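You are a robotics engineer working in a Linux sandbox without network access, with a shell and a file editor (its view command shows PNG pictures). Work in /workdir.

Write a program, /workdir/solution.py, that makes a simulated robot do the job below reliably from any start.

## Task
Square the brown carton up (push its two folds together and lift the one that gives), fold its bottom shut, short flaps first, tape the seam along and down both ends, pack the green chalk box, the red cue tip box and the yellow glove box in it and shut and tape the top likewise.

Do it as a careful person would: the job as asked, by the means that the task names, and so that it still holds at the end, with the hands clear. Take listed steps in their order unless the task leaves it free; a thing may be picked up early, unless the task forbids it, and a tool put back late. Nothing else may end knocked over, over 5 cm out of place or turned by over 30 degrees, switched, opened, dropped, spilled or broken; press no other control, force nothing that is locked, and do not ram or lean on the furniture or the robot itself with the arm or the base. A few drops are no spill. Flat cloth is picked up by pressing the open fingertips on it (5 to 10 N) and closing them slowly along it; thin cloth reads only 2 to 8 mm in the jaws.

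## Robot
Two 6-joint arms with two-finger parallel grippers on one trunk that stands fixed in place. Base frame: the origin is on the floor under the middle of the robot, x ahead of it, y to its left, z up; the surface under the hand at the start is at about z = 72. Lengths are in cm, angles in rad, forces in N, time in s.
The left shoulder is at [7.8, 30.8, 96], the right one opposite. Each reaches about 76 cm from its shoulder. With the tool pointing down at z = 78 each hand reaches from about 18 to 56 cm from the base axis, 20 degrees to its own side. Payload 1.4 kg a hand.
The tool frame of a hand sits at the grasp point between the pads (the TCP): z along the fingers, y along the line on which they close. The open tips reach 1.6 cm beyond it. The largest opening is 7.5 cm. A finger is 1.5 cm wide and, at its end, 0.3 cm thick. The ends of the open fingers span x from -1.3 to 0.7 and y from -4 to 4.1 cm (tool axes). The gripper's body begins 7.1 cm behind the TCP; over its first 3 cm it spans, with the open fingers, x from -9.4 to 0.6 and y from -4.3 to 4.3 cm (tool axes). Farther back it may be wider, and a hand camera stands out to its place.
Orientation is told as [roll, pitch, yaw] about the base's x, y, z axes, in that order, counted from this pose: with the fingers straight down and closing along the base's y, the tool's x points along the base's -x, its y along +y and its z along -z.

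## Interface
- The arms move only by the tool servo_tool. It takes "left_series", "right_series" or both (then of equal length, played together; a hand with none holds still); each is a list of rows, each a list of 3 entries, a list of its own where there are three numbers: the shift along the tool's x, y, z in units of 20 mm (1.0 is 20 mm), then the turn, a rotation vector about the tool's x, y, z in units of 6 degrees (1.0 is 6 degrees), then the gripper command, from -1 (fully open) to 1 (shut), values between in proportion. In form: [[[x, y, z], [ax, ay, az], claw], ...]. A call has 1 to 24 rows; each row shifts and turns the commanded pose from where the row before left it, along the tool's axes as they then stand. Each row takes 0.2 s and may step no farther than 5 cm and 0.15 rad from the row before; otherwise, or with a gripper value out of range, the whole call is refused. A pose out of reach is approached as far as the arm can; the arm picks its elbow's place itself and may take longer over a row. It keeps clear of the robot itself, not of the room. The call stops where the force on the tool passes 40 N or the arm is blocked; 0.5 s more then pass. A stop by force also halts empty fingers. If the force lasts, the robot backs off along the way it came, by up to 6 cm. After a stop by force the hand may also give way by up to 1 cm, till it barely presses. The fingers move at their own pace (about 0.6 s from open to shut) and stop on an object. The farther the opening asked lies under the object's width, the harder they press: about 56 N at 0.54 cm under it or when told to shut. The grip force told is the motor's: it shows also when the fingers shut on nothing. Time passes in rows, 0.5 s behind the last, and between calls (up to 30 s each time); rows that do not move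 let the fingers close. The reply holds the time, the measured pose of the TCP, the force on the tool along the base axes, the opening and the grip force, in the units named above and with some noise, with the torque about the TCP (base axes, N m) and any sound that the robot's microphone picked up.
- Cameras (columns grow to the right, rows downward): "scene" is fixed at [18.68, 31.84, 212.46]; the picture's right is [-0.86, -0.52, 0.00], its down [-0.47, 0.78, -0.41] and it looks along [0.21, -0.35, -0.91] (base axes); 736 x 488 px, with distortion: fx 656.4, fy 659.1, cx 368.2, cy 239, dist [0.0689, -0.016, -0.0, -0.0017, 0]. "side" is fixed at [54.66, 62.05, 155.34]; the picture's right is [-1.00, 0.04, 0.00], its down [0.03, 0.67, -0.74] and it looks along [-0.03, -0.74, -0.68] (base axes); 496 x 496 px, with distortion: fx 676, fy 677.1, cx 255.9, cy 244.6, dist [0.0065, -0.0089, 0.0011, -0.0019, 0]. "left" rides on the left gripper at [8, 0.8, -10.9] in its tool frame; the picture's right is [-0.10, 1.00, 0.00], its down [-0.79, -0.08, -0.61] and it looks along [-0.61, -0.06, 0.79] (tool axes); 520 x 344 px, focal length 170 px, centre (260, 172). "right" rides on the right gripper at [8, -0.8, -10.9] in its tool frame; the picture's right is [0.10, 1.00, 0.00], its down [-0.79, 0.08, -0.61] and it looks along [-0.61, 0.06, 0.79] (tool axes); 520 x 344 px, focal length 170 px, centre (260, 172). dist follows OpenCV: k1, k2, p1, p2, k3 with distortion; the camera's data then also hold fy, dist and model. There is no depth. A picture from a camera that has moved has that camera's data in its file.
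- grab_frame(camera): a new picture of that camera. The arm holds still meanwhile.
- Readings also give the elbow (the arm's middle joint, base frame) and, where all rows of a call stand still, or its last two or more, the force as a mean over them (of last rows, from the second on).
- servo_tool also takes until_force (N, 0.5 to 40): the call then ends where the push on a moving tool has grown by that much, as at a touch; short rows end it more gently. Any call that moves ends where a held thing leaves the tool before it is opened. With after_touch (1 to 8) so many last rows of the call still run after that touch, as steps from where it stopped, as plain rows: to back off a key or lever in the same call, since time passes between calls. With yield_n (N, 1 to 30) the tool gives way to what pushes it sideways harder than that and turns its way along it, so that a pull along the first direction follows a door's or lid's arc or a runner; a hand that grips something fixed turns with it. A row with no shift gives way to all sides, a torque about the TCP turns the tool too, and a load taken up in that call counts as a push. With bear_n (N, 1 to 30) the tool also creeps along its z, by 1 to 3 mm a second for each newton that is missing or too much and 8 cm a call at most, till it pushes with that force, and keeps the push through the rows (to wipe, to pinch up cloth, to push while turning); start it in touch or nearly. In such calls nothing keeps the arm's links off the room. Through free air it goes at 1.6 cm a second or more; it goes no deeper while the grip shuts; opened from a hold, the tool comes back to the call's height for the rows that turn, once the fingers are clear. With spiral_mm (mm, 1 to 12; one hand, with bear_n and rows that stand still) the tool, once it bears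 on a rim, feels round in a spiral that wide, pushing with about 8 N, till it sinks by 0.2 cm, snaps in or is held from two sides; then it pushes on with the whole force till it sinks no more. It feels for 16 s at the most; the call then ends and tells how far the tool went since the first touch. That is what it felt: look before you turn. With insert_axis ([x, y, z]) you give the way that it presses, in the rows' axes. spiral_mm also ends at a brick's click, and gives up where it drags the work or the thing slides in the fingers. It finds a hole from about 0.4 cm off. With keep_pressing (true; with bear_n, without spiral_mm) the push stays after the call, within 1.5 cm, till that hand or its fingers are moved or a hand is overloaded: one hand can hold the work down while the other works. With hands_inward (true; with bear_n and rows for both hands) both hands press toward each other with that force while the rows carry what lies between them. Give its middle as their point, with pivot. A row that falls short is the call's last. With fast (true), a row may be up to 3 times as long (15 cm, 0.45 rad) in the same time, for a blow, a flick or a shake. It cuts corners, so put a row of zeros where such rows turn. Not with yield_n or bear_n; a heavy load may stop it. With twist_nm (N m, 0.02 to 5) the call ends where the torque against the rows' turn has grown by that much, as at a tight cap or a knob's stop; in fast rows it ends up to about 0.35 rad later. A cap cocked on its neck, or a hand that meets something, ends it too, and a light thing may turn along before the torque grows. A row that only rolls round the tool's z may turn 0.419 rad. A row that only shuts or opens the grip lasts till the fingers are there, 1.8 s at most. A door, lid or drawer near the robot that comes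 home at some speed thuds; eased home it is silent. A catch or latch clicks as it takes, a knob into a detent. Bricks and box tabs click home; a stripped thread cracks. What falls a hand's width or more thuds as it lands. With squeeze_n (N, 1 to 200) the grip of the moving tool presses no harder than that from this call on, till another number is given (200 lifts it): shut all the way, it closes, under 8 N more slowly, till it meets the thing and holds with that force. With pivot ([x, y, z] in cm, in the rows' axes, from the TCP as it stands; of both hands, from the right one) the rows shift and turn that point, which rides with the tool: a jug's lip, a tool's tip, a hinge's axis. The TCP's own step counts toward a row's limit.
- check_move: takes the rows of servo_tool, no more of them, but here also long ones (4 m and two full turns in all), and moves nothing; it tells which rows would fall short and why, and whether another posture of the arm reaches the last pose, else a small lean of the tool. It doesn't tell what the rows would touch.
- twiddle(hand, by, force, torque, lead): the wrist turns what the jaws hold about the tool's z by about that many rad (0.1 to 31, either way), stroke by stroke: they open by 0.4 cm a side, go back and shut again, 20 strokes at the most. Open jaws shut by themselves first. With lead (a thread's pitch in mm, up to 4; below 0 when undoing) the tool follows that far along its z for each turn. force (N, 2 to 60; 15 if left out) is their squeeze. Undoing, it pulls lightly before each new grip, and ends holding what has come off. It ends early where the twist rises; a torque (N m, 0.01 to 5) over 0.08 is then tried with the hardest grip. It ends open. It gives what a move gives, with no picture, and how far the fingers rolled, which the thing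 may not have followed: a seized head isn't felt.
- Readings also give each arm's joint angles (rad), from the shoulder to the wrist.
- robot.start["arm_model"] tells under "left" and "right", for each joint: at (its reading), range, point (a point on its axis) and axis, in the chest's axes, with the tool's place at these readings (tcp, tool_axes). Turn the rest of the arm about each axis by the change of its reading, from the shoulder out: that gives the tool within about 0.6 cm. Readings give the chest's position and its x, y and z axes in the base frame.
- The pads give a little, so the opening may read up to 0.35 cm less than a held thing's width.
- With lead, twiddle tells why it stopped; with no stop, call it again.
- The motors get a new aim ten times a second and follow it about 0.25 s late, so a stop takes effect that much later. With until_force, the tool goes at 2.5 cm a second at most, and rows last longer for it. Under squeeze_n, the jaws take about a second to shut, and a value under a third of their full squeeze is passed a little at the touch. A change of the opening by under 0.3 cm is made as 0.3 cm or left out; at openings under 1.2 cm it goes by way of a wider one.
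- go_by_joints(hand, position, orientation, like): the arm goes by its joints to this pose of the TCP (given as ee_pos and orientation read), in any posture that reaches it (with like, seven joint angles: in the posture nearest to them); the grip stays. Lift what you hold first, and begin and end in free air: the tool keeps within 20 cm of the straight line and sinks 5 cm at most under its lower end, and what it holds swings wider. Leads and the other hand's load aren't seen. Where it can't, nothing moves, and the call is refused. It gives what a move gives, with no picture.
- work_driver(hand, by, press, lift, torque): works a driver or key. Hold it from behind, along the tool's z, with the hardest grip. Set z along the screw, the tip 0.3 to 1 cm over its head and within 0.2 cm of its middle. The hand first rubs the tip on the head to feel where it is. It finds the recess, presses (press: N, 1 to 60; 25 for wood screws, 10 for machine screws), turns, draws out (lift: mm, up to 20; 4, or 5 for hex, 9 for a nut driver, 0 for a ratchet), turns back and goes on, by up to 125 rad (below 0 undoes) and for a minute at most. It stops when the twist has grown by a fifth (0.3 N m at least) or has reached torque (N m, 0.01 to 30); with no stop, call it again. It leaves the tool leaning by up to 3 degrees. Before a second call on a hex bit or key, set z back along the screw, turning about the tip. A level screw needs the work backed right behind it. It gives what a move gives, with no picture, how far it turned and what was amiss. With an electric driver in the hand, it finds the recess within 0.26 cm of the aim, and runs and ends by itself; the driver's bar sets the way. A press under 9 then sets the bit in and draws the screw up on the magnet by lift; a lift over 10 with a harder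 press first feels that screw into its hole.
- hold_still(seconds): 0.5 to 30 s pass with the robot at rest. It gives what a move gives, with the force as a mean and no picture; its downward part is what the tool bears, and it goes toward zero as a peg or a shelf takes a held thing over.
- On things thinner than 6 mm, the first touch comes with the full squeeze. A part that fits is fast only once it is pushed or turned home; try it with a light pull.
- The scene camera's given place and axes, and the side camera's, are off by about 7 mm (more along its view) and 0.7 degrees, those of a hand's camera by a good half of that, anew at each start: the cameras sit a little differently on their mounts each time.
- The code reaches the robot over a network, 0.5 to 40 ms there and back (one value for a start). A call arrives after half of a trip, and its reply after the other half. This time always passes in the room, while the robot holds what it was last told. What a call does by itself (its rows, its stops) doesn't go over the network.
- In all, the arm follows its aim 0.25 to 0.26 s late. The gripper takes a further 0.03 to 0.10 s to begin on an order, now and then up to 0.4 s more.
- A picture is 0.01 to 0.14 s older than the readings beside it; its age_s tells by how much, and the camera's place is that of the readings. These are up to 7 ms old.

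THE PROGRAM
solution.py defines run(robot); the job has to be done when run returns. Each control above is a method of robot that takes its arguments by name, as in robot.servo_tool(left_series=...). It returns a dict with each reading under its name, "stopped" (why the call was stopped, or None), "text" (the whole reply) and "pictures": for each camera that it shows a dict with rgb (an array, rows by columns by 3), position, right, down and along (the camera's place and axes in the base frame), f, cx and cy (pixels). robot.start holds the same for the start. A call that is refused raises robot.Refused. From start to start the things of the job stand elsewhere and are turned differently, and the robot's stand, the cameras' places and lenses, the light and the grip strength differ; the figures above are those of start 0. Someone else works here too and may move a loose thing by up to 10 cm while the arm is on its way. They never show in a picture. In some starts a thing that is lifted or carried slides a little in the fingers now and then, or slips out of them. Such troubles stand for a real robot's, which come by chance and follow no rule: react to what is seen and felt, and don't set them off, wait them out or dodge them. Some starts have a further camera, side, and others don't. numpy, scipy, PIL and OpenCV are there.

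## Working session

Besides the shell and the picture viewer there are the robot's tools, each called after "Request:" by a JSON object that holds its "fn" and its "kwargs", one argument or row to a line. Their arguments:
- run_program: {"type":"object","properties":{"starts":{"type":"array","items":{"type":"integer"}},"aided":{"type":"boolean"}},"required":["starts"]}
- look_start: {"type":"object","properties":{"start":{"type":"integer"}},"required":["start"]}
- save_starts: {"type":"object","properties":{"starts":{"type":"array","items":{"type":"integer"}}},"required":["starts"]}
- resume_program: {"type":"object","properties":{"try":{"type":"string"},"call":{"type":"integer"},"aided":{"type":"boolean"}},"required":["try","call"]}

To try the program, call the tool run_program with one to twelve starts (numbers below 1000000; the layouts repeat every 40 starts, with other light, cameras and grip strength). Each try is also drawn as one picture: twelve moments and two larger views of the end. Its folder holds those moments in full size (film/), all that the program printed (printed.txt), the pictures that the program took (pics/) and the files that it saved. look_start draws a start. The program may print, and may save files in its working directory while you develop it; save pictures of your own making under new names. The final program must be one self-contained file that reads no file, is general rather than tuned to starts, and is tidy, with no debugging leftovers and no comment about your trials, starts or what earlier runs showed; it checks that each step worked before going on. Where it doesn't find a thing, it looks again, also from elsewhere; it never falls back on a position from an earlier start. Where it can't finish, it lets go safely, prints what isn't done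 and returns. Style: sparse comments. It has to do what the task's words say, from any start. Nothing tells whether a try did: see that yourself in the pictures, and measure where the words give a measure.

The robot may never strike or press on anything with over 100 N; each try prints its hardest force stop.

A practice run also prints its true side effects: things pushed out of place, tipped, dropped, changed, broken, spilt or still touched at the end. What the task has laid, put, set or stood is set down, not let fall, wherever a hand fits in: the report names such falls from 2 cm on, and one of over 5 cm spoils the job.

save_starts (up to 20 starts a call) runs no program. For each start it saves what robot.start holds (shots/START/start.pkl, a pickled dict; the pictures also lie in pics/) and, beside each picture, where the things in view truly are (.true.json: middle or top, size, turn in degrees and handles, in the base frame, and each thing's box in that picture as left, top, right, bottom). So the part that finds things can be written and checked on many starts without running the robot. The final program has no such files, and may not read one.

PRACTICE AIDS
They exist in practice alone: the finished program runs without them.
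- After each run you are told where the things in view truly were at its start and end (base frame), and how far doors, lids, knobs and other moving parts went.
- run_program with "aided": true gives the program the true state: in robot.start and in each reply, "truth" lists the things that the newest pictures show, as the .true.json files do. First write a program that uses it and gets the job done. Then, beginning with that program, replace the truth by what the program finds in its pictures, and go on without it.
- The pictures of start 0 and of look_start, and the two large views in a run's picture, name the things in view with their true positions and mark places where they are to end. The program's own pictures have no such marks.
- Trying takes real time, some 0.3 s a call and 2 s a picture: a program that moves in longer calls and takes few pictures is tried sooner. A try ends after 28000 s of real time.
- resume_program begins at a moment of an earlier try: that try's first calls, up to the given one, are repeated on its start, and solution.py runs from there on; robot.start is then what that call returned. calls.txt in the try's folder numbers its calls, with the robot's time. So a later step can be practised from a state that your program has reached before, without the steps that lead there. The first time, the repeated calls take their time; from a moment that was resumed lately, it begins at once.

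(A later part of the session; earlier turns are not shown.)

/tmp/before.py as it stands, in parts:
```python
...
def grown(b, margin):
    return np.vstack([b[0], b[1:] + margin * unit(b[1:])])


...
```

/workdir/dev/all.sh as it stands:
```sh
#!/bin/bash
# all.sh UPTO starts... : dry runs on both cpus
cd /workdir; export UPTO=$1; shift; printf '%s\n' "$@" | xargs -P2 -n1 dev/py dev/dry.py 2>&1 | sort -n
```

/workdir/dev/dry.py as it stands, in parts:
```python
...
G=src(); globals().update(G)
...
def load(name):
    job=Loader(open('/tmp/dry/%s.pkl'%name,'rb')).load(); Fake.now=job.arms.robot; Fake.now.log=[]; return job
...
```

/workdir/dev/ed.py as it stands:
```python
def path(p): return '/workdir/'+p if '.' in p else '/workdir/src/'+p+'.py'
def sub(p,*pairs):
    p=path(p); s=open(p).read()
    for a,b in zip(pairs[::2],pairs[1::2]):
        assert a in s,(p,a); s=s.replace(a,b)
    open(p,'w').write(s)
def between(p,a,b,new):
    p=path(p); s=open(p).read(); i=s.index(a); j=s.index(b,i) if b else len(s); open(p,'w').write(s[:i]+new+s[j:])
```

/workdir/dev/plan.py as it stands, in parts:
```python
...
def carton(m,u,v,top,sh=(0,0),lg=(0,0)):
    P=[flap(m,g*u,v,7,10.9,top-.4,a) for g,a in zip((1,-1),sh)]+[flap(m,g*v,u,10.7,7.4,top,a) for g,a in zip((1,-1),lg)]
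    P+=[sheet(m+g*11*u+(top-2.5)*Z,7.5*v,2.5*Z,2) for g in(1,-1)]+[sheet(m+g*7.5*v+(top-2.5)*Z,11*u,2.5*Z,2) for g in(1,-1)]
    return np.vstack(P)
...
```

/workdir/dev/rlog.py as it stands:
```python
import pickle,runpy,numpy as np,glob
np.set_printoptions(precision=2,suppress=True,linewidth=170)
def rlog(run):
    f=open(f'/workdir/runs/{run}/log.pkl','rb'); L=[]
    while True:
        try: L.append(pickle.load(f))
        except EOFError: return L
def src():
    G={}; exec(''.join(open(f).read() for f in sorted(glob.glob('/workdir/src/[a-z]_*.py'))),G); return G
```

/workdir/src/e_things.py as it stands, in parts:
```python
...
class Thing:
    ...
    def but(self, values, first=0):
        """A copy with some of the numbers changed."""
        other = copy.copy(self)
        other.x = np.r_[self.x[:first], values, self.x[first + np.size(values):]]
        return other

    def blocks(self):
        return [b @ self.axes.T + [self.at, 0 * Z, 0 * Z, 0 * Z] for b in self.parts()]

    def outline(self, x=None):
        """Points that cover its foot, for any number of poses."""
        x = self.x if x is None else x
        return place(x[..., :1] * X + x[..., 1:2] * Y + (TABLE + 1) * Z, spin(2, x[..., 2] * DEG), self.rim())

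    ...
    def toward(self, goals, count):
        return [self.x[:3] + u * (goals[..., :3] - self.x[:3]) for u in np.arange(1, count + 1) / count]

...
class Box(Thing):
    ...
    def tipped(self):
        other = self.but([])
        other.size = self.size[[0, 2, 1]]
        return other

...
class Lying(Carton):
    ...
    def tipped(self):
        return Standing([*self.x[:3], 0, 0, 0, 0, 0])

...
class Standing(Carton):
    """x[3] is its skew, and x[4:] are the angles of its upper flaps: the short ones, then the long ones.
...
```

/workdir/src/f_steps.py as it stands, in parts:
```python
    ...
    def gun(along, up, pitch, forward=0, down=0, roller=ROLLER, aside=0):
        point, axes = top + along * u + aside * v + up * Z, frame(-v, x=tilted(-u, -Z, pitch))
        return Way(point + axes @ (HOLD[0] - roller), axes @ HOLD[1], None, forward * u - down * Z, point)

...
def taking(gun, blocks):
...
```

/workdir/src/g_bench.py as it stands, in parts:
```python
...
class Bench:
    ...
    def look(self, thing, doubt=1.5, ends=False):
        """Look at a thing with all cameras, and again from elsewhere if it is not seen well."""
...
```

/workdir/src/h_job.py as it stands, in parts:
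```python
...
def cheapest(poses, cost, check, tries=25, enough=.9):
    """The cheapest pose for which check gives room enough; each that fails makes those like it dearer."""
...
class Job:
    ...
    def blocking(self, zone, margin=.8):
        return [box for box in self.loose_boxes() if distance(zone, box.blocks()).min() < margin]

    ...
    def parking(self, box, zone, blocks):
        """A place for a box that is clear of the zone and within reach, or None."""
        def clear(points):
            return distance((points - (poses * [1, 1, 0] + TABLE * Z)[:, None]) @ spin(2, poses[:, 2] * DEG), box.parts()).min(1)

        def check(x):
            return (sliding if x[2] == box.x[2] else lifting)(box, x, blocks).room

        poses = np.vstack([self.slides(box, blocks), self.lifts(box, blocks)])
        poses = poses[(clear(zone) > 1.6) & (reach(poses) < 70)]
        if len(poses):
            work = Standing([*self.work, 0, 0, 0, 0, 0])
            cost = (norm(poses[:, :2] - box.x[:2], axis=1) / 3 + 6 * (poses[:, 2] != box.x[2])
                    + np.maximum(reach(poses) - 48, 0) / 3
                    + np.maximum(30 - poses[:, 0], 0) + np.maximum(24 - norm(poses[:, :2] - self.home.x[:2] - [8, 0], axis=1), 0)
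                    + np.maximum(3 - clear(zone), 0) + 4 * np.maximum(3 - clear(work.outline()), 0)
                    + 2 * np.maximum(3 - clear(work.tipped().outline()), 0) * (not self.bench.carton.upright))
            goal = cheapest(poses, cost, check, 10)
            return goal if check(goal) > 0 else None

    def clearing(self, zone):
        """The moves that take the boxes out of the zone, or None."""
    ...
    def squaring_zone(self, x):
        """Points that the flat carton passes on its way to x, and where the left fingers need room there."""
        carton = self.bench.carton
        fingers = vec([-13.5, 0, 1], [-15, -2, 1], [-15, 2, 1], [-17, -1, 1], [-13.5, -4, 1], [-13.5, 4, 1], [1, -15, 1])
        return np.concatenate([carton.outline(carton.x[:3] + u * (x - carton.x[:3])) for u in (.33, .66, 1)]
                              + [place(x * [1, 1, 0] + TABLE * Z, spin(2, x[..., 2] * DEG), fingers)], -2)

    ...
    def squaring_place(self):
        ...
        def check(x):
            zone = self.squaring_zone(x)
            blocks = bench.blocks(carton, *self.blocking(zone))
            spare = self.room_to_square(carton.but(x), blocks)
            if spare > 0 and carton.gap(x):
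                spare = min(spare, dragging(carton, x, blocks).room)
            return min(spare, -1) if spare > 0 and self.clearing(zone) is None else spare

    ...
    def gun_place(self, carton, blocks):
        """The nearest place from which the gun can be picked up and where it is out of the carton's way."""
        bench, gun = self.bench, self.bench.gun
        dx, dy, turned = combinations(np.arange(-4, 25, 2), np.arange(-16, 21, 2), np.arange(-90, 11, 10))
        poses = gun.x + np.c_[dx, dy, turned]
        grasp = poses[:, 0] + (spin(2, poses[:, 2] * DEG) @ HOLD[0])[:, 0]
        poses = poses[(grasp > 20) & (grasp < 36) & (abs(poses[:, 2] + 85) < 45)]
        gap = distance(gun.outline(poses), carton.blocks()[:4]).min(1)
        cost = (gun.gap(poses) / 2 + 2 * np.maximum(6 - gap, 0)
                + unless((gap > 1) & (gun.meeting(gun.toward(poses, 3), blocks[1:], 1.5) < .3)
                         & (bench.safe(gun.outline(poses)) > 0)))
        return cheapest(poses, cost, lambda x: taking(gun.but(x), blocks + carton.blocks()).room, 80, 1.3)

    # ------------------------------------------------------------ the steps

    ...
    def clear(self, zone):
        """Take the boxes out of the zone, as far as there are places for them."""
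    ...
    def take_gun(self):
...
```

```bash
cd /workdir && sed -n 1,260p src/f_steps.py
```

```text
# ---------------------------------------------------------------- opening the carton

# A step as planned: the least room it leaves, where the hands begin, the action, and the room that a lone hand takes.
Plan = namedtuple('Plan', 'room ready act sweep cost', defaults=(NOTHING, 0))
FREE = Way(force=0 * Z)


def lone(options, ready, act):
    return Plan(options.room[0], ready, act, np.vstack([hulls[0] for hulls in options.hulls]), options.cost[0])


def better(plans):
    return max(plans, key=lambda plan: worth(plan.room) - plan.cost)


def dragging(carton, goal, blocks):
    """Both hands press on the flat carton and draw it toward a pose."""
    options, tracks = {}, {}
    poses, up = [carton.but(x) for x in [carton.x[:3]] + carton.toward(goal, 4)], 15 * np.sin(carton.x[3] * DEG) * Z
    for h, along in (('left', (-8, -3, 2)), ('right', (12, 17, 22))):
        R = tacky(cone(-Z, (15, 35, 55), 8))
        i, s, t = combinations(range(len(R)), along, (-3.5, 3.5))
        spots = np.c_[s, t, np.interp(s, [-11, 4], [.8, 1.3])]
        tracks[h] = R[i], [tcp(place(pose.at, pose.axes, spots), R[i], -Z) for pose in poses]
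        options[h] = rate(h, [Stage(P + 1.2 * Z, R[i], blocks, 0, -9 * Z) for P in tracks[h][1][::2]],
                          .03 * abs(s - 7.5 + 12 * -SIDE[h]) + R[i, 2, 2] + 1)
    *picks, spare = pair(options['left'], options['right'], [(k, k) for k in range(3)])
    tracks = {h: (tracks[h][0][i], np.array(tracks[h][1])[:, i]) for h, i in zip(HANDS, picks)}

    def act(arms):
        arms.move(step=1, **{h: Way(P[0] + Z) for h, (_, P) in tracks.items()})
        arms.move(step=.4, **{h: Way(P[0], force=-9 * Z) for h, (_, P) in tracks.items()})
        arms.move(step=.7, **{h: [Way(q, force=-9 * Z + 4.5 * (q - p) / max(norm(q - p), .5)) for p, q in zip(P, P[1:])]
                              for h, (_, P) in tracks.items()})
        arms.move(**{h: [Way(force=-6 * Z), Way(P[-1] + Z, force=0 * Z), Way(P[-1] + 4 * Z + up)]
                     for h, (_, P) in tracks.items()})
        return poses[-1]

    return Plan(spare, {h: Way(P[0] + 3 * Z + up, R, 0) for h, (R, P) in tracks.items()}, act)


def near_fold(carton, angle):
    e = carton.axes[:, 0]
    return carton.at + 11 * e + .4 * Z + 15 * tilted(e, Z, angle)


def strength(h, P, R, push):
    """How hard a hand can push before its joints lag too far."""
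    return MOST_LEAD / norm(spring(h, chain(h, joints(h, P, R)[0]), push + 0 * P), axis=-1)


def shoved(carton):
    return carton.but(carton.x[:2] + 1.8 * carton.axes[:2, 0])


def squaring(flat, blocks, higher=0, squeeze=25):
    """The left fingertips shove the carton against the right ones, and these lift the fold that gives.

    That takes least force with the tips' leading edges just under the creases. So the tips stand on the table, leaning
    as far as puts those edges there, and the right ones then stay in the notch that opens at their fold."""
    carton, (e, t, _) = shoved(flat), flat.axes.T
    L = cone(-Z, (25, 35, 45, 55), 24)
    lead, low, vague = nose(L, e, .8)
    far = carton.at - 11 * e + low[:, None] * Z - lead
    bears = strength('left', far, L, e) + 5
    stop = rate('left', [Stage(far - 3.8 * e + Z, L, blocks),
                         Stage(far - e + Z, L, blocks + carton.but(85, 3).blocks(), 0, 24 * e)],
                20 * np.maximum(abs(low - .29) - .04, 0) + 8 * vague + np.maximum(squeeze - bears, 0) / 3)
    lean, side, roll = combinations((12, 18, 24, 30, 36), np.arange(-40, 41, 10), np.arange(0, 360, 15))
    R = {a: frame(tilted(tilted(-Z, -e, np.interp(a, [20, 60], [1, 0]) * (lean - 12) + 12), t, side), x=tilted(-t, -e, roll))
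         for a in (2, 11, 14, 20, 30, 40, 55, 70, 82)}
    lead, over, vague = nose(R[2], -e, 1.3)
    close, edge = carton.at + 26 * e + over[:, None] * Z - lead, apply(np.swapaxes(R[2], 1, 2), lead)
    P = {a: near_fold(carton, a) - .2 * Z * (a > 25) - apply(R[a], edge) for a in R}
    pushes = strength('right', P[11], R[11], -e)
    lift = rate('right', [Stage(close + .8 * Z, R[2], blocks), Stage(P[11], R[11], blocks, 0, -25 * e)]
                + [Stage(P[a], R[a], blocks) for a in (40, 82)],
                8 * vague + 10 * np.maximum(abs(over - .92 - higher) - .05, 0) + abs(side) / 100
                + np.maximum(squeeze - pushes, 0) / 3 + np.maximum(norm((close - BASE['right'])[:, :2], axis=1) - 33, 0) / 2)
    i, j, spare = pair(stop, lift, [(0, 0)] + [(1, k) for k in range(4)])
    first, folds = {'left': L[i], 'right': R[2][j]}, {'left': far[i], 'right': close[j]}
    feet, squeeze = {'left': far[i] - 3.8 * e, 'right': close[j]}, min(squeeze, bears[i], pushes[j])

    def act(arms):
        def given():
            tips = [p + Q @ (first[h].T @ (carton.at + s * e - folds[h])) for h, s in (('left', -11), ('right', 26))
                    for p, Q in [arms.pose(h)]]
            return 37 - norm(tips[0] - tips[1])

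        def arc(*stations):
            pushes = [f * unit(carton.at - 11 * e - near_fold(carton, a)) for a, f in stations]
            arms.move(step=.7, left=[Way(force=-.9 * (push @ e) * e - 5 * Z) for push in pushes],
                      right=[Way(P[a][j] + start - close[j], R[a][j], force=push) for (a, _), push in zip(stations, pushes)])

        arms.move(step=1, **{h: Way(p + 1.6 * Z) for h, p in feet.items()})
        arms.move(step=.3, **{h: Way(p + .1 * Z, force=-4 * Z) for h, p in feet.items()})
        error = {h: arms.pose(h)[0] - p for h, p in feet.items()}
        if max(abs(error[h][2]) for h in HANDS) > 1.2:
            raise Trouble('a fingertip has not come down on the table')
        shove = far[i] + error['left'] * Z + (error['right'] @ e) * e
        arms.move(step=.4, left=[Way(force=-2.5 * Z), Way(shove, force=4 * e - 2.5 * Z), Way(force=11 * e - 4.5 * Z)],
                  right=[Way(), Way(), Way(force=-3 * e - 4 * Z)])
        start = arms.pose('right')[0] - .5 * e
        arms.move(left=Way(force=13 * e - 5 * Z), right=Way(start, force=-13 * e - 4 * Z))
        before = given()
        if before > 3.5:
            raise Trouble('a fingertip has slipped over its fold')
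        # The stiff creases give to a hard push while the fold is low; higher up, it would throw the fingertips off.
        for force in np.linspace(13, squeeze, 4):
            arc((11, force))
            if arms.pose('right')[0][2] > arms.goal('right')[0][2] + .7:
                break
        arms.wait(1)
        arc((11, 14), (14, 13), (20, 12), (30, 10), (40, 9))
        if not .8 < given() - before < 6:
            arms.move(step=1, left=[Way(), FREE], right=[Way(start + .5 * Z, first['right'], force=-10 * e), FREE])
            raise Trouble('the folds do not give')
        arc((55, 9), (70, 7), (82, 5))
        arms.wait(3)
        arc((70, 2), (55, 1), (40, 0))
        arms.move(left=Way(far[i] - 2.3 * e + 3 * Z, force=0 * Z), right=Way(P[30][j] + 3.5 * e, R[40][j]))
        return carton.but(30, 3)

    cost = stop.cost[stop.index == i][0] + lift.cost[lift.index == j][0]
    corners = np.array([near_fold(carton, a) - 12.55 * t for a in range(25, 70, 4)])
    return Plan(min(spare, max(2.2 - .6 * cost, -1), 1.5 * distance(corners, [PLATE]).min() - 3),
                {h: Way(feet[h] + 4 * Z, first[h], 0) for h in HANDS}, act)


def on_end_wall(carton, R, angle, gap):
    """The TCP for a finger that leans on the near end wall, or on the fold above it while the wall overhangs."""
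    e = carton.axes[:, 0]
    finger = np.maximum(angle, np.arctan2(-R[..., 2, 2], -R[..., 2] @ e) / DEG)
    return tcp(near_fold(carton, angle) - 1.8 * tilted(e, Z, finger) + gap * tilted(-Z, e, finger), R)


def overfolding(carton, blocks):
    """The left hand pins a flap while the right one pushes the walls past square, so that they stay square."""
    (e, t, _), rest = carton.axes.T, min(carton.x[3], 80)
    L, off = near(frame(t - Z, x=e), 32)
    i, along = combinations(range(len(L)), (-2, 1, 4))
    L, pins = L[i], tcp(carton.at + along[:, None] * e - 11.2 * t + .4 * Z, L[i], -Z)
    walls = blocks + carton.but(rest, 3).blocks()
    pin = rate('left', [Stage(pins + 1.2 * Z - 5 * L[..., 2], L, walls),
                        Stage(pins + 1.2 * Z, L, walls + carton.but(137, 3).blocks(), 0, -10 * Z)], off[i] + abs(along - 1) / 15)
    lean, side, roll = combinations((9, 20, 30), np.arange(-30, 31, 10), (-15, 0, 15, 30, 45))
    R = frame(tilted(tilted(-Z, -e, lean), t, side), x=tilted(-t, -e, roll))
    push = rate('right', [Stage(on_end_wall(carton, R, a, gap), R, blocks + carton.but(a, 3).blocks())
                          for a, gap in ((rest, 3), (90, 2), (112, 2), (135, 2))], lean / 60 + abs(side) / 50 + abs(roll) / 90)
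    i, j, spare = pair(pin, push, [(0, 0)] + [(1, k) for k in range(4)])
    L, pin, R = L[i], pins[i], R[j]

    def arc(angles, force):
        return [Way(on_end_wall(carton, R, a, .5), force=force * tilted(Z, -e, max(a, 90))) for a in angles]

    def act(arms):
        arms.move(step=1.2, left=Way(pin + Z), right=Way(on_end_wall(carton, R, rest, 1)))
        arms.move(step=.4, left=Way(pin, force=-10 * Z))
        arms.move(step=1.2, right=arc(np.linspace(rest + 5, 135, 12), 3))
        arms.wait(6)
        arms.move(step=1.5, right=arc(range(125, 74, -10), 0) + [Way(on_end_wall(carton, R, 75, 3) + 2 * Z)])
        arms.move(left=[Way(pin + Z, force=0 * Z), Way(pin + Z - 5 * L[:, 2])])
        return carton.but(87, 3)

    return Plan(spare, {'left': Way(pin + Z - 5 * L[:, 2], L, 0), 'right': Way(on_end_wall(carton, R, rest, 3), R, 0)}, act)


def carry(arms, h, ways):
    """Pinch a flap at the first way, take it through the others and let go."""
    arms.move(step=1.5, **{h: ways[0]})
    arms.grip(h, 0, 25)
    if arms.width(h) > 1.5:
        raise Trouble('the fingers have not closed on the flap')
    arms.move(step=1, swing=.06, **{h: ways[1:-2]})
    with suppress(Trouble):
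        arms.move(step=.5, swing=.05, **{h: ways[-2:]})
    arms.grip(h, 3.5)
    arms.withdraw(h)


def standing_up(carton, goal, blocks, safe):
    """One hand takes an end flap, tips the carton up, bottom uppermost, and drags it square toward the goal.

    With the fingers' linkage uppermost the hand has to lean far, or that would run into the flap above."""
    (e, t, _), plans = carton.axes.T, []
    corners = SIGNS[:, 1:] * [11.4, 12.55, 7.7] @ carton.axes.T
    edges = np.vstack([(corners + corners[np.arange(8) ^ k]) / 2 for k in (0, 1, 2, 4)])
    for h in HANDS:
        g, whole = SIDE[h], wrap(goal[2] - carton.x[2], 180)
        yaws = np.unique(np.r_[whole * np.linspace(0, 1, 6), (whole - 180 * np.sign(whole)) * np.linspace(0, 1, 6)])
        k, yaw, share, aside = combinations(range(5), yaws, (1, .5, 0), (0, -4, 4))
        lean, flip = vec(30, 45, 60, 60, 68)[k], vec(1, 1, 1, -1, -1)[k]
        R = frame(tilted(-Z, t, lean), y=flip[:, None] * e)
        pinch = g * 11 * e + 7 / np.tan(carton.x[3] * DEG) * e - 9.6 * t - .7 * Z
        end = carton.at + share[:, None] * (vec(*goal[:2], TABLE) - carton.at) + aside[:, None] * t
        drag = g * np.cross(heading(carton.x[2] + yaw), Z)

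        def pose(angle, at, up):
            Q = turn(Z, yaw * np.clip((angle - 40) / 50, 0, 1)) @ turn(-e, angle)
            return at + (12.55 * np.sin(angle * DEG) + 7.7 * np.cos(angle * DEG) + up) * Z, Q

        poses = [pose(a, carton.at + (end - 4 * drag - carton.at) * a / 90, max(a - 78, 0) / 8) for a in range(0, 91, 10)]
        poses += [pose(90, end - 4 * drag, 0), pose(90, end + 2 * drag, 0)]
        P, Rs = [m + Q @ pinch for m, Q in poses], [Q @ R for _, Q in poses]
        swept = np.concatenate([place(m, Q, edges) for m, Q in poses[2::2] + poses[-1:]], 1)
        cost = (norm(end[:, :2] - goal[:2], axis=1) / 2 + abs(wrap(yaw - whole, 180)) / 8 + vec(.5, 0, .5, 2, 1.5)[k]
                + 15 * intrusion(swept, blocks[1:] + [PLATE]) + 30 * np.maximum(-safe(swept[:, -len(edges):]), 0))
        options = rate(h, [Stage(P[0] - 7 * R[..., 2], R, blocks + carton.blocks(), 5)]
                       + [Stage(P[n], Rs[n], blocks) for n in (0, 3, *range(5, 12))], cost, 1)
        i = options.index[0]
        ways = [Way(p[i], Q[i]) for p, Q in zip(P, Rs)]

        def act(arms, h=h, ways=ways, x=(*end[i, :2], goal[2] + wrap(yaw[i] - whole, 180))):
            carry(arms, h, ways)
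            return carton.tipped().but(x)

        plans.append(lone(options, {h: Way(ways[0].p - 7 * R[i, :, 2], R[i], 5)}, act))
    return better(plans)


def shifting(carton, goal, blocks, safe):
    """One hand takes a standing flap and drags the carton toward the goal, at last in the way that squares it."""
    plans, whole, goal = [], wrap(goal[2] - carton.x[2], 180), vec(*goal[:2], TABLE)
    flaps = [k for k in range(4) if abs(carton.x[4 + k]) < 25]
    squares = 0 if carton.upright or carton.x[4:6].min() > 30 else -1 if carton.x[3] > 5 else 1
    for h in HANDS:
        for k in flaps:
            d = carton.side(k)[0]
            lean, flip, share, turned = combinations(np.arange(-60, 61, 15), (1, -1), (1, .6, .3, 0), np.linspace(0, 1, 5))
            R = frame(tilted(-Z, np.cross(d, Z), lean), y=flip[:, None] * d)
            pinch = tcp(carton.on_flap(k, carton.x[4 + k], 4.5, .1)[0], R) - carton.at
            end, yaw = carton.at + share[:, None] * (goal - carton.at), whole * turned
            drag = turn(Z, yaw) @ np.cross(d, Z) * squares * (1.5 if k < 2 else -1)
            poses = [(carton.at + (end - 4 * drag - carton.at) * u, turn(Z, yaw * u)) for u in np.linspace(0, 1, 5)]
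            poses += [(end + u * drag, turn(Z, yaw)) for u in (0, 1.5)]
            P, Rs = [m + apply(Q, pinch) for m, Q in poses], [Q @ R for _, Q in poses]
            passed = [np.c_[m[:, :2], carton.x[2] + bearing(Q[..., 0])] for m, Q in poses[1:]]
            cost = (norm(end - goal, axis=1) / 2 + abs(yaw - whole) / 8 + abs(lean) / 60 + 2 * abs(squares) * (k < 2)
                    + 15 * carton.meeting(passed, blocks[1:] + [UNDER_PLATE])
                    + 30 * np.maximum(-safe(carton.outline(passed[-1])), 0))
            options = rate(h, [Stage(P[0] - back * R[..., 2], R, blocks + carton.blocks(), 4.5) for back in (5, 0)]
                           + [Stage(P[n], Rs[n], blocks) for n in (2, 4, 6)], cost, 1)
            i = options.index[0]
            ways = [Way(p[i], Q[i]) for p, Q in zip(P, Rs)]

            def act(arms, h=h, ways=ways, x=(*end[i, :2], carton.x[2] + yaw[i])):
                carry(arms, h, ways)
                return carton.but(x)

            plans.append(lone(options, {h: Way(ways[0].p - 5 * R[i, :, 2], R[i], 4.5)}, act))
    if not plans:
        raise Trouble('no flap stands up to drag the carton by')
    return better(plans)


# ---------------------------------------------------------------- folding and taping

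def bend(arms, h, carton, k, at, first=0, backed=True):
```

```bash
cd /workdir
sleep 570; pgrep -f dev/dry.py | wc -l
```

```text
3
```

```bash
sleep 570; pgrep -af dev/dry.py | tail -2 | cut -c1-100
```

```text
(no output)
```

```bash
cd /workdir; for i in $(seq 1 56); do pgrep -f "dev/dry.py [0-9]" >/dev/null || break; sleep 10; done; pgrep -af "dev/dry.py" | cut -c1-30,80-140; wc -l /tmp/dry_c30.txt; cut -c1-220 /tmp/dry_c30.txt | head -5; grep -n "landing" src/h_job.py
```

```text
40 /tmp/dry_c30.txt
0 ok t930 pics156 cpu86  
1 ok t987 pics192 cpu73  
2 ok t970 pics174 cpu65  
3 ok t1001 pics180 cpu99  
4 ok t984 pics177 cpu89  
456:            carton, landing = bench.carton, bench.carton.tipped().outline()
457:            self.clear(landing)
458:            if self.blocking(landing) or self.room_to_turn(carton) < .2:
462:            if self.blocking(landing, -.5):
```

```bash
cd /workdir && awk '{ $3="";$4="";$5=""; print }' /tmp/dry_c30.txt | sed 's/  */ /g' | cut -c1-110 | grep -v "^[0-9]* ok $" ; echo ---; awk '{ $3="";$4="";$5=""; print }' /tmp/all.txt | sed 's/  */ /g' | cut -c1-110 | grep -v "^[0-9]* ok $"; awk 'length>130' src/*.py | wc -l
```

```text
14 FAIL bottom: the arms have no room for it t512 pics105 cpu122 squar:0.8 overf:1.7 slidir:1.8 stand:0.3 shor
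30 ok {'sliding arms': -0.0}
35 ok towin:-0.4 {'towing rguard': -0.3}
---
7 ok {'squaring rguard': -0.4}
15 ok takin:-0.3
22 ok {'sliding rguard': -0.5}
 
real 23m49.649s 
user 43m33.475s 
sys 0m47.005s 
0
```

```bash
cd /workdir && grep "^14 " /tmp/dry_c30.txt; sed -n 70,130p dev/dry.py; ls -la /tmp/all.txt; (V=1 dev/all.sh 5 14 | cut -c1-400 | tail -30)
```

```text
14 FAIL 4 taping its bottom: the arms have no room for it t512 pics105 cpu122  squar:0.8 overf:1.7 slidir:1.8 stand:0.3 short:2.2 long:2.8 long:2.7 towin:0.5 towin:0.4 nudgi:0.5 nudgi:2.2 towin:0.8 takin:-1.8 !no_room_for_it takin:-1.8 !no_room_for_it takin:-1.8 !no_room_for_it 
Bench.glance=glance; Bench.tape_seen=lambda b,c,*a:np.ones(6)
def perform(job,thing,planner,f=Job.perform):
    def p():
        plan=planner(); r=job.arms.robot; name=plan.act.__qualname__.split('.')[0]; name='packing' if name=='picking' and job.bench.carton.__dict__.get('upright') else name; r.tag=name
        r.log.append('%s%s:%.1f'%(name[:5] if 'fold' not in name[:4] else name[8:13],thing.name[0] if isinstance(thing,Box) else '',plan.room)); return plan
    return f(job,thing,p)
Job.perform=perform
def one(n,upto=99,first=0):
    if first: job=load('%d_%d'%(n,first)); r=Fake.now
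    else: r=Fake.now=Fake(n); r.n=n; r.log=[]; r.pics=0; job=r.job=Job(r); r.start=None
    t=time.time(); ok='ok'
    for i,(name,step) in list(enumerate(job.steps()))[first:upto]:
        r.tag=name; save(job,'%d_%d'%(n,i))
        try: step()
        except (Trouble,Stuck) as e: ok='FAIL %d %s: %s'%(i,name,e); break
        except Exception: ok='CRASH '+name+traceback.format_exc()[-600:]; break
    save(job,'%d_%s'%(n,min(upto,13) if ok=='ok' else 'fail'))
    print(n,ok,'t%.0f pics%d cpu%.0f'%(r.t,r.pics,time.time()-t),' '.join(x for x in r.log if x[:3] in('tow','nud','tak','tap') or x[0]=='!') if os.environ.get('V')=='g' else ' '.join(r.log)[-200:] if ok!='ok' or os.environ.get('V') else ' '.join(x for x in r.log if x[0]=='!' or float(x.split(':')[1])<0),r.warn or '',flush=True); return job
if __name__=='__main__':
    for n in sys.argv[1:]: one(int(n),int(os.environ.get('UPTO',99)),int(os.environ.get('FROM',0)))
-rw-r--r-- 1 agent agent 1194 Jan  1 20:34 /tmp/all.txt
14 FAIL 4 taping its bottom: the arms have no room for it t512 pics105 cpu116  squar:0.8 overf:1.7 slidir:1.8 stand:0.3 short:2.2 long:2.8 long:2.7 towin:0.5 towin:0.4 nudgi:0.5 nudgi:2.2 towin:0.8 takin:-1.8 !no_room_for_it takin:-1.8 !no_room_for_it takin:-1.8 !no_room_for_it 
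```

```bash
cd /workdir && grep -n "def src" -A8 dev/rlog.py; cat > /tmp/a.py <<'EOF'
from dry import *
np.set_printoptions(precision=1,suppress=True,linewidth=170)
for n in ('14_1','14_3','14_4','14_first'):
    job=load(n); b=job.bench
    print(n,'carton',b.carton.x[:3],'gun',b.gun.x,[(t.name[0],t.x) for t in b.boxes],'work',job.work)
print(b.corner)
EOF
dev/py /tmp/a.py; ls -d runs/*_start{14,54,94,134,174,214,254,294,334} 2>/dev/null | tr '\n' ' '; sed -n 503,584p src/f_steps.py
```

```text
8:def src():
9-    G={}; exec(''.join(open(f).read() for f in sorted(glob.glob('/workdir/src/[a-z]_*.py'))),G); return G
14_1 carton [  37.5  -13.4 -143. ] gun [  8.3 -39.3 -60. ] [('g', array([41.9, 12.6, 80. ])), ('r', array([  59.5,  -14. , -167. ])), ('y', array([53.7,  6.5, 69. ]))] work [ 42.1  -7.4 140. ]
14_3 carton [ 42.1  -7.4 140. ] gun [  8.3 -39.3 -60. ] [('g', array([ 13.2, -56.5,  35. ])), ('r', array([  61.1,  -17.2, -167. ])), ('y', array([63.6, -3. , 69. ]))] work [ 42.1  -7.4 140. ]
14_4 carton [ 42.1  -7.4 140. ] gun [  8.3 -39.3 -60. ] [('g', array([ 13.2, -56.5,  35. ])), ('r', array([  61.1,  -17.2, -167. ])), ('y', array([63.6, -3. , 69. ]))] work [ 42.1  -7.4 140. ]
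14_first carton [ 42.1  -7.4 140. ] gun [ 28.1 -14.3 -84. ] [('g', array([ 13.2, -56.5,  35. ])), ('r', array([  61.1,  -17.2, -167. ])), ('y', array([63.6, -3. , 69. ]))] work [ 42.1  -7.4 140. ]
[43.1 27.6 72. ]
runs/070_start14 runs/071_start14 runs/105_start94 runs/113_start134 runs/115_start134 runs/115_start174 runs/116_start174 runs/119_start214 runs/124_start254 runs/125_start254 runs/126_start254 runs/127_start294 runs/132_start334 def taking(gun, blocks):
    R, P = gun.axes @ HOLD[1], gun.at + gun.axes @ HOLD[0]
    options = rate('right', [Stage(P + 7 * Z, R, blocks, 6.5), Stage(P + .6 * Z, R, blocks, 6.5), Stage(P, R, blocks[1:], 6.5),
                             Stage(P + 9 * Z, R, blocks + [PLATE], 2, 0 * Z, GUN_LOAD.balls)])

    def act(arms):
        arms.move(step=1.5, right=Way(P + 1.5 * Z))
        arms.move(step=.5, right=Way(P))
        if arms.pose('right')[0][2] > P[2] + 1.3:
            raise Trouble('a finger has come down on the gun')
        arms.grip('right', 0)
        if not 1.2 < arms.width('right') < 2.6:
            raise Trouble('the fingers have not closed on the handle')
        arms.load['right'] = GUN_LOAD._replace(thing=gun, origin=Way(P, R, 5))
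        arms.move(step=1, right=Way(P + 9 * Z))

    return lone(options, {'right': Way(P + 7 * Z, R, 6.5)}, act)


# The shares of the shift and of the turn that are made, and a detour on the way.
COURSES = np.vstack([np.c_[np.transpose(combinations((1, .85, .7, .5, .25), (1, .6, .2))), np.zeros((15, 3))],
                     [[share, share, *far * heading(a)] for a in (-90, -45, 0, 45) for share, far in ((1, 4), (1, 7), (.5, 4))]])


def led(gun, goal, blocks, course, hold, R, turning):
    """Five poses of the gun on its course, those of a hand that goes with it, and the cost of meeting things or falling short."""
    change, detour = COURSES[:, [0, 0, 1]] * (goal - gun.x), COURSES[:, 2:]
    most = turning * sum(norm(change[:, :2] / 2 + side * detour[:, :2], axis=1) + .1 for side in (1, -1))
    change[:, 2] = np.clip(change[:, 2], -most, most)
    poses = np.array([gun.x + u * change + (1 - abs(2 * u - 1)) * detour for u in np.linspace(0, 1, 5)])
    cost = (norm(gun.middle(poses[-1]) - gun.middle(goal), axis=1) / 2 + ((poses[-1, :, 2] - goal[2]) / 20) ** 2
            + 20 * gun.meeting(poses, blocks[1:], .5) + norm(detour, axis=1) / 8)
    Q = np.array([turn(Z, x[:, 2] - gun.x[2]) for x in poses])[:, course]
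    return poses[:, course], poses[:, course] * [1, 1, 0] + TABLE * Z + apply(Q, hold), Q @ R, cost[course]


def nudging(gun, goal, blocks):
    """Two fingertips press on the roll and drag the gun toward a pose; it turns only while it slides."""
    way, out, lean, course = combinations(np.arange(0, 360, 22.5), (0, 3.3, -3.3), (-28, -14, 0, 14, 28), range(len(COURSES)))
    R = frame(tilted(-Z, heading(way), lean), x=heading(way))
    poses, P, R, cost = led(gun, goal, blocks, course, tcp(out[:, None] * heading(way) + 5.4 * Z, R, -Z), R, 4)
    options = rate('right', [Stage(P[0] + 3 * Z, R[0], blocks + gun.blocks(), 6)]
                   + [Stage(P[k], R[k], blocks, 6, -8 * Z) for k in (0, 2, 4)], cost + abs(out) / 3 + abs(lean) / 40, 1)
    i = options.index[0]
    ways = [Way(p, r) for p, r in zip(P[:, i], R[:, i])]

    def act(arms):
        arms.move(step=1, right=Way(ways[0].p + Z))
        arms.move(step=.4, right=ways[0]._replace(force=-8 * Z))
        arms.move(step=.8, swing=.06, right=[b._replace(force=-8 * Z + 3 * (b.p - a.p) / max(norm(b.p - a.p), 1))
                                             for a, b in zip(ways, ways[1:])])
        arms.move(right=[Way(force=-5 * Z), Way(ways[-1].p + Z, force=0 * Z), Way(ways[-1].p + 3 * Z)])
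        return gun.but(poses[-1, i])

    return lone(options, {'right': Way(ways[0].p + 3 * Z, ways[0].R, 6)}, act)


def towing(gun, goal, blocks, reluctance):
    """The fingers take the gun by the neck behind its roller and slide it; that is in reach when the roll is under the plate."""
    flip, lean, aside, course = combinations((26, 206), (-30, -15, 0, 15, 30), (-12, 0, 12), range(len(COURSES)))
    across = heading(gun.x[2] + flip)
    R = frame(tilted(tilted(-Z, np.cross(across, Z), lean), across, aside), y=across)
    poses, P, R, cost = led(gun, goal, blocks, course, gun.axes @ NECK + .7 * R[..., 0] - .6 * R[..., 2], R, 200)
    options = rate('right', [Stage(p, r, blocks, 4.2) for p, r in zip([P[0] + 3.5 * Z, *P, P[4] + 3.5 * Z], [R[0], *R, R[4]])],
                   cost + abs(lean) / 30 + abs(aside) / 12 + reluctance, 1)
    i = options.index[0]
    ways = [Way(p, r) for p, r in zip(P[:, i], R[:, i])]

    def act(arms):
        for p in (ways[0].p + Z, ways[0].p):
            arms.move(step=.5, right=Way(p))
            if arms.pose('right')[0][2] > p[2] + .65:
                raise Trouble('a finger has come down on the gun')
        arms.grip('right', 0, 25)
        arms.move(step=.8, swing=.06, right=ways[1:])
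        arms.grip('right', 4.2)
        arms.move(step=1, right=Way(ways[-1].p + 3.5 * Z))
        return gun.but(poses[-1, i])

    return lone(options, {'right': Way(ways[0].p + 3.5 * Z, ways[0].R, 4.2)}, act)
```

```bash
cd /workdir && cat > /tmp/e.py <<'EOF'
from ed import *
sub('h_job',
"""            work = Standing([*self.work, 0, 0, 0, 0, 0])
            cost = (norm(poses[:, :2] - box.x[:2], axis=1) / 3""",
"""            cost = (norm(poses[:, :2] - box.x[:2], axis=1) / 3""",
"""4 * np.maximum(3 - clear(work.outline()), 0)
                    + 2 * np.maximum(3 - clear(work.tipped().outline()), 0) * (not self.bench.carton.upright))
""",
"""4 * np.maximum(3 - clear(Standing(np.zeros(8)).outline(self.work)), 0))
""")
EOF
dev/py /tmp/e.py && diff -r /tmp/src_c29b src | grep -v "^Only\|^diff"; (dev/all.sh 99 $(seq 0 39) > /tmp/dry_c30.txt 2>&1 &); sleep 500
```

```text
152,153c152,153
<     def blocking(self, zone):
<         return [box for box in self.loose_boxes() if distance(zone, box.blocks()).min() < .8]
---
>     def blocking(self, zone, margin=.8):
>         return [box for box in self.loose_boxes() if distance(zone, box.blocks()).min() < margin]
445a446
>                 + self.crowding(np.array([carton.but(x).tipped().outline() for x in poses]))
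453,455c454,456
<             carton = bench.carton
<             self.clear(carton.tipped().outline())
<             if self.room_to_turn(carton) < .2:
---
>             carton, landing = bench.carton, bench.carton.tipped().outline()
>             self.clear(landing)
>             if self.blocking(landing) or self.room_to_turn(carton) < .2:
458a460,461
>             if self.blocking(landing, -.5):
>                 raise Trouble('a box lies where the carton would land')
```

```bash
sleep 575
```

```text
(no output)
```

```bash
cd /workdir; for i in $(seq 1 56); do pgrep -f "dev/dry.py" >/dev/null || break; sleep 10; done; wc -l /tmp/dry_c30.txt; awk '{ $3="";$4="";$5=""; print }' /tmp/dry_c30.txt | sed 's/  */ /g' | cut -c1-110 | grep -v "^[0-9]* ok $"
```

```text
40 /tmp/dry_c30.txt
14 FAIL bottom: the arms have no room for it t512 pics105 cpu120 squar:0.8 overf:1.7 slidir:1.8 stand:0.3 shor
30 ok {'sliding arms': -0.0}
35 ok towin:-0.4 {'towing rguard': -0.3}
```

```bash
cd /workdir && cat > /tmp/a.py <<'EOF'
from dry import *
np.set_printoptions(precision=1,suppress=True,linewidth=170)
for n in ('14_1','14_2','14_3','14_first'):
    job=load(n); b=job.bench
    print(n,'carton',b.carton.x[:3],'gun',b.gun.x,[(t.name[0],t.x) for t in b.boxes],'work',job.work)
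job=load('14_1'); b=job.bench
g=job.squaring_place(); print('square at',g); z=job.squaring_zone(g); print([(m[0].name,m[1]) for m in job.clearing(z)])
job=load('14_4'); b=job.bench; gun=b.gun
for gone in ([],b.boxes):
    bl=b.blocks(gun,b.carton,*gone); x=job.gun_place(b.carton,bl); print('gun place',x,taking(gun.but(x),bl+b.carton.blocks()).room)
z=np.vstack([gun.outline(p) for p in gun.toward(x,4)]); print([t.name for t in job.blocking(z)],job.clearing(z))
EOF
dev/py /tmp/a.py; for r in 132_start334 127_start294; do echo == $r; awk '/STEP 5/{exit} {print}' runs/$r/trace.txt | grep -E "TROUBLE|(see|find) (green|tape)|ACT (tow|nud|tak|pick|slid)" | sed 's/ f[0-9-].*//; s/  */ /g' | cut -c1-70; done
```

```text
14_1 carton [  37.5  -13.4 -143. ] gun [  8.3 -39.3 -60. ] [('g', array([41.9, 12.6, 80. ])), ('r', array([  59.5,  -14. , -167. ])), ('y', array([53.7,  6.5, 69. ]))] work [ 42.1  -7.4 140. ]
14_2 carton [  42.6   -1.  -119. ] gun [  8.3 -39.3 -60. ] [('g', array([ 13.2, -56.5,  35. ])), ('r', array([  59.5,  -14. , -167. ])), ('y', array([63.6, -3. , 69. ]))] work [ 42.1  -7.4 140. ]
14_3 carton [ 42.1  -7.4 140. ] gun [  8.3 -39.3 -60. ] [('g', array([ 13.2, -56.5,  35. ])), ('r', array([  61.1,  -17.2, -167. ])), ('y', array([63.6, -3. , 69. ]))] work [ 42.1  -7.4 140. ]
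14_first carton [ 42.1  -7.4 140. ] gun [ 28.1 -14.3 -84. ] [('g', array([ 13.2, -56.5,  35. ])), ('r', array([  61.1,  -17.2, -167. ])), ('y', array([63.6, -3. , 69. ]))] work [ 42.1  -7.4 140. ]
square at [  43.5    0.6 -119. ]
[('green box', array([ 13.2, -56.5,  35. ])), ('yellow box', array([63.6, -3. , 69. ]))]
gun place [  24.3  -37.3 -110. ] 0.00628476142883283
gun place [  24.3  -37.3 -100. ] 0.6255210876464843
[] []
== 132_start334
 54 88 find green box [41.7 12.6 80.8] 
 59 120 see tape gun off4.7 [7.8 -39.3 -59.2] 
 64 127 see tape gun off0.2 [8.0 -39.4 -59.2] 
 64 127 find tape gun [8.0 -39.4 -59.2] 
 68 160 see green box off0.3 [41.5 12.5 80.4] 
 68 160 ACT picking
 82 187 see green box off0.8 [44.3 20.0 172.8] 
 96 210 ACT sliding
 111 232 ACT sliding
 304 591 see tape gun off0.2 [7.9 -39.3 -59.5] 
 309 600 see tape gun off0.8 [8.0 -38.7 -60.1] 
 310 602 ACT towing
 321 617 see tape gun off3.0 [10.4 -38.8 -65.6] 
 325 628 see tape gun off0.9 [9.9 -39.1 -64.5] 
 326 630 ACT towing
 338 654 see tape gun off2.5 [18.5 -38.1 -70.4] 
 342 658 see tape gun None [18.5 -38.1 -70.4] 
 347 665 see tape gun off0.5 [18.3 -38.1 -69.4] 
 348 668 ACT nudging
 357 681 see tape gun off14.9 [18.5 -38.1 -70.7] 
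 361 689 see tape gun None [18.5 -38.1 -70.7] 
 366 695 see tape gun off0.4 [18.3 -38.3 -71.3] 
 367 699 ACT nudging
 376 712 see tape gun off16.7 [19.6 -38.6 -64.6] 
 380 720 see tape gun off0.4 [19.8 -38.8 -64.3] 
 380 720 ACT nudging
 389 734 see tape gun off3.8 [19.6 -38.9 -65.3] 
 393 741 see tape gun off0.5 [19.9 -38.7 -65.7] 
 393 741 ACT nudging
 402 756 see tape gun off7.8 [19.4 -38.8 -65.5] 
 407 767 see tape gun off0.3 [19.5 -38.7 -65.9] 
 407 767 ACT towing
 419 789 see tape gun off4.2 [21.8 -39.1 -83.9] 
 419 789 TROUBLE it does not get there @ until:2272 < until:2802 < mov
 435 824 see tape gun off0.3 [21.6 -39.1 -84.4] 
 439 828 see tape gun off1.1 [22.0 -39.2 -81.5] 
 440 830 ACT nudging
 449 843 see tape gun off0.7 [25.0 -36.8 -99.7] 
 454 852 see tape gun off0.3 [24.8 -37.0 -99.8] 
 454 852 ACT taking
== 127_start294
 54 88 find green box [41.6 12.7 80.6] err [-0.3 0.1 0.6] z1.4 tilt0
 59 124 see tape gun off4.0 [7.6 -39.2 -58.0] err [-0.7 0.1 2.0] z2.9 
 64 132 see tape gun off0.2 [7.8 -39.2 -58.2] err [-0.5 0.1 1.8] z2.9 
 64 132 find tape gun [7.8 -39.2 -58.2] err [-0.5 0.1 1.8] z2.9 tilt0
 68 165 see green box off0.3 [41.4 12.6 80.5] err [-0.5 -0.0 0.5] z1.4
 68 165 ACT picking
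 82 190 see green box off0.7 [44.3 20.0 171.4] err [-0.3 0.6 0.4] z1.4
 87 197 ACT sliding
 243 484 TROUBLE the arms have no room for it @ perform:2203 < perform
 296 574 see tape gun off0.4 [7.6 -39.0 -57.4] err [-0.7 0.3 2.6] z2.9
 301 582 see tape gun off0.7 [7.3 -38.8 -56.0] err [-1.0 0.5 4.0] z2.9
 302 584 ACT towing
 313 600 see tape gun off3.0 [10.2 -38.4 -60.4] err [-0.2 0.7 1.6] z2.
 317 608 see tape gun off1.2 [9.6 -39.0 -59.3] err [-0.8 0.1 2.7] z2.9
 318 610 ACT towing
 329 629 see tape gun off3.2 [17.8 -38.0 -64.6] err [-0.4 0.2 0.4] z2.
 334 640 see tape gun off0.6 [17.7 -38.2 -63.5] err [-0.5 0.1 1.5] z2.
 334 640 ACT nudging
 344 658 see tape gun None [25.8 -18.0 -94.6] err [8.1 19.0 -44.6] z2.
 349 673 see tape gun off23.3 [17.1 -36.9 -82.5] err [-0.6 0.1 -32.5] 
 353 690 see tape gun None [17.1 -36.9 -82.5] err [-0.6 0.1 -32.5] z2.
 359 701 see tape gun off11.4 [17.2 -36.8 -47.6] err [-0.4 0.2 2.4] z2
 364 712 see tape gun None [17.2 -36.8 -47.6] err [-0.4 0.2 2.4] z2.9 
 370 721 see tape gun off0.0 [17.2 -36.8 -47.6] err [-0.5 0.2 2.4] z2.
 372 728 ACT nudging
 381 746 see tape gun off23.3 [17.4 -37.3 -47.5] err [-0.4 0.0 2.5] z2
 385 755 see tape gun off1.0 [16.8 -37.4 -46.1] err [-0.9 -0.1 3.9] z2
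 386 757 ACT towing
 398 779 see tape gun off2.0 [34.3 -19.9 -55.4] err [-0.4 0.2 0.6] z2.
 402 783 see tape gun off0.0 [34.3 -19.9 -55.4] err [-0.4 0.2 0.6] z2.
 402 783 ACT towing
 413 797 see tape gun off0.9 [35.4 -19.9 -55.5] err [-0.3 0.2 0.5] z2.
 417 801 see tape gun off0.1 [35.4 -19.9 -55.4] err [-0.3 0.2 0.6] z2.
 417 801 ACT towing
 428 817 see tape gun off1.2 [32.4 -22.0 -76.1] err [-0.2 0.1 0.9] z2.
 428 817 TROUBLE it does not get there @ until:2256 < until:2779 < mov
 442 833 see tape gun off0.1 [32.3 -21.9 -75.9] err [-0.2 0.1 1.1] z2.
 446 839 see tape gun off0.2 [32.3 -21.9 -76.2] err [-0.3 0.2 0.8] z2.
 446 839 ACT nudging
 455 853 see tape gun off1.0 [27.5 -13.5 -85.6] err [-0.3 0.1 0.4] z2.
 459 859 see tape gun off0.1 [27.5 -13.4 -85.4] err [-0.3 0.1 0.6] z2.
 459 859 ACT nudging
 468 874 see tape gun off0.8 [29.2 -26.9 -76.2] err [-0.3 0.2 -0.2] z2
 472 879 see tape gun off0.3 [29.3 -27.0 -75.4] err [-0.3 0.1 0.6] z2.
 472 879 ACT nudging
 481 892 see tape gun off7.0 [25.3 -33.1 -74.6] err [-0.2 0.4 0.4] z2.
 485 901 see tape gun off0.5 [25.3 -33.4 -73.7] err [-0.2 0.1 1.3] z2.
 485 901 ACT nudging
 494 913 see tape gun off6.4 [26.1 -35.3 -83.3] err [-0.2 0.3 0.7] z2.
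 498 921 see tape gun off0.3 [26.3 -35.5 -83.0] err [-0.1 0.1 1.0] z2.
 498 921 ACT towing
 509 936 see tape gun off2.5 [25.1 -36.4 -99.5] err [0.1 0.2 0.5] z2.9
 514 945 see tape gun off0.5 [24.7 -36.7 -99.7] err [-0.3 -0.0 0.3] z2
 514 945 ACT taking
```

```bash
cd /workdir && cat > /tmp/a.py <<'EOF'
from dry import *
np.set_printoptions(precision=1,suppress=True,linewidth=170)
import builtins
P=builtins.print
job=load('14_4'); b=job.bench; gun=b.gun
f=Job.gun_place
def g(s,c,bl):
    x=f(s,c,bl); P('  gun',gun.x,'goal',x,'room %.1f grown %.1f'%(taking(gun.but(x),bl+c.blocks()).room,taking(gun.but(x),bl+[grown(k,.6) for k in c.blocks()]).room)); return x
Job.gun_place=g
try: job.take_gun()
except Exception as e: P('ERR',e)
Job.gun_place=f
job=load('14_1'); b=job.bench; box=b.boxes[0]
z=job.squaring_zone(job.squaring_place())
oc=G['cheapest']
def ch(poses,cost,check,tries=25,enough=.9):
    def c(x):
        r=check(x); i=np.flatnonzero((poses==x).all(1))[0]; P('   try',x,'cost %.1f room %.1f'%(cost[i],r)); return r
    return oc(poses,cost,c,tries,enough)
G['cheapest']=ch
P(job.parking(box,z,b.blocks(box)))
EOF
dev/py /tmp/a.py | uniq | cut -c1-120
```

```text
  gun [  8.3 -39.3 -60. ] goal [  24.3  -37.3 -100. ] room 0.6 grown 0.6
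  gun [  8.3 -39.3 -60. ] goal [  24.3  -37.3 -110. ] room 0.0 grown -0.6
  gun [ 12.3 -38.8 -70. ] goal [  24.3  -36.8 -100. ] room 0.6 grown 0.6
  gun [ 15.3 -38.3 -76. ] goal [  23.3  -38.3 -106. ] room 0.9 grown 0.9
  gun [  22.1  -38.3 -104. ] goal [ 26.1 -34.3 -94. ] room -0.8 grown -1.4
  gun [ 26.1 -34.3 -94. ] goal [ 28.1 -14.3 -84. ] room -0.0 grown -1.8
  gun [ 28.1 -14.3 -84. ] goal [ 28.1 -14.3 -84. ] room -0.0 grown -1.8
ERR the arms have no room for it
   try [  5.3 -21.4 125. ] cost 50.3 room -5.1
   try [ 15.  -54.7  35. ] cost 53.7 room 0.1
   try [ 13.2 -56.5  35. ] cost 54.2 room 0.6
   try [  5.4 -24.9 125. ] cost 53.9 room -5.4
   try [ -6.8 -34.  125. ] cost 65.5 room -5.0
   try [ -6.7 -37.6  35. ] cost 66.9 room -6.0
   try [ -6.7 -37.6 170. ] cost 66.9 room -5.9
   try [ -3. -41.  81.] cost 66.9 room -5.0
   try [ -3.  -44.5 125. ] cost 67.2 room -4.5
   try [  3.6 -23.2 125. ] cost 53.3 room -5.1
[ 13.2 -56.5  35. ]
```

```bash
cd /workdir && cat > /tmp/e.py <<'EOF'
from ed import *
sub('h_job',
"""        return cheapest(poses, cost, lambda x: taking(gun.but(x), blocks + carton.blocks()).room, 80, 1.3)
""",
"""        walls = blocks + [grown(b, .6) for b in carton.blocks()]
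        return cheapest(poses, cost, lambda x: taking(gun.but(x), walls).room, 80, 1.3)
""",
"""        bench, gun = self.bench, self.bench.gun

        def planner():
            return taking(gun, bench.blocks(gun))

        def goal(*gone):
            return self.gun_place(bench.carton, bench.blocks(gun, bench.carton, *gone))

        bench.look(gun)
        if planner().room <= .4:
            self.clear(np.vstack([gun.outline(x) for x in gun.toward(goal(*bench.boxes), 4)]))
""",
"""        bench, gun, places = self.bench, self.bench.gun, []

        def planner():
            return taking(gun, bench.blocks(gun))

        def nearest(*gone):
            return self.gun_place(bench.carton, bench.blocks(gun, bench.carton, *gone))

        def goal():
            places.insert(0, nearest())
            return max(places, key=lambda x: min(taking(gun.but(x), bench.blocks(gun)).room, .8))

        bench.look(gun)
        if planner().room <= .4:
            self.clear(np.vstack([gun.outline(x) for x in gun.toward(nearest(*bench.boxes), 4)]))
""")
EOF
dev/py /tmp/e.py && V=g dev/all.sh 99 14 35 | cut -c1-300; grep -n "def led" -B3 -A3 src/f_steps.py | head -3
```

```text
14 ok t1176 pics228 cpu171 towin:0.5 towin:0.4 nudgi:0.5 nudgi:2.2 takin:0.9 tapin:1.9 takin:0.9 tapin:1.5 nudgi:2.6 nudgi:0.9 towin:0.6 
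35 ok t1130 pics216 cpu63 towin:-0.4 nudgi:2.7 takin:3.0 tapin:1.9 takin:3.0 tapin:1.8 nudgi:2.2 towin:2.3 towin:1.5 towin:0.9 {'towing rguard': -0.3}
524-                     [[share, share, *far * heading(a)] for a in (-90, -45, 0, 45) for share, far in ((1, 4), (1, 7), (.5, 4))]])
525-
526-
```

```bash
cd /workdir
(dev/all.sh 99 $(seq 0 39) > /tmp/dry_c30.txt 2>&1 &); sleep 570
```

```text
(no output)
```

```bash
sleep 575
```

```text
(no output)
```

```bash
cd /workdir; for i in $(seq 1 56); do pgrep -f "dev/dry.py" >/dev/null || break; sleep 10; done; wc -l /tmp/dry_c30.txt; awk '{ $3="";$4="";$5=""; print }' /tmp/dry_c30.txt | sed 's/  */ /g' | cut -c1-140 | grep -v "^[0-9]* ok $"
```

```text
40 /tmp/dry_c30.txt
8 ok takin:-0.2
30 ok {'sliding arms': -0.0}
35 ok towin:-0.4 {'towing rguard': -0.3}
```

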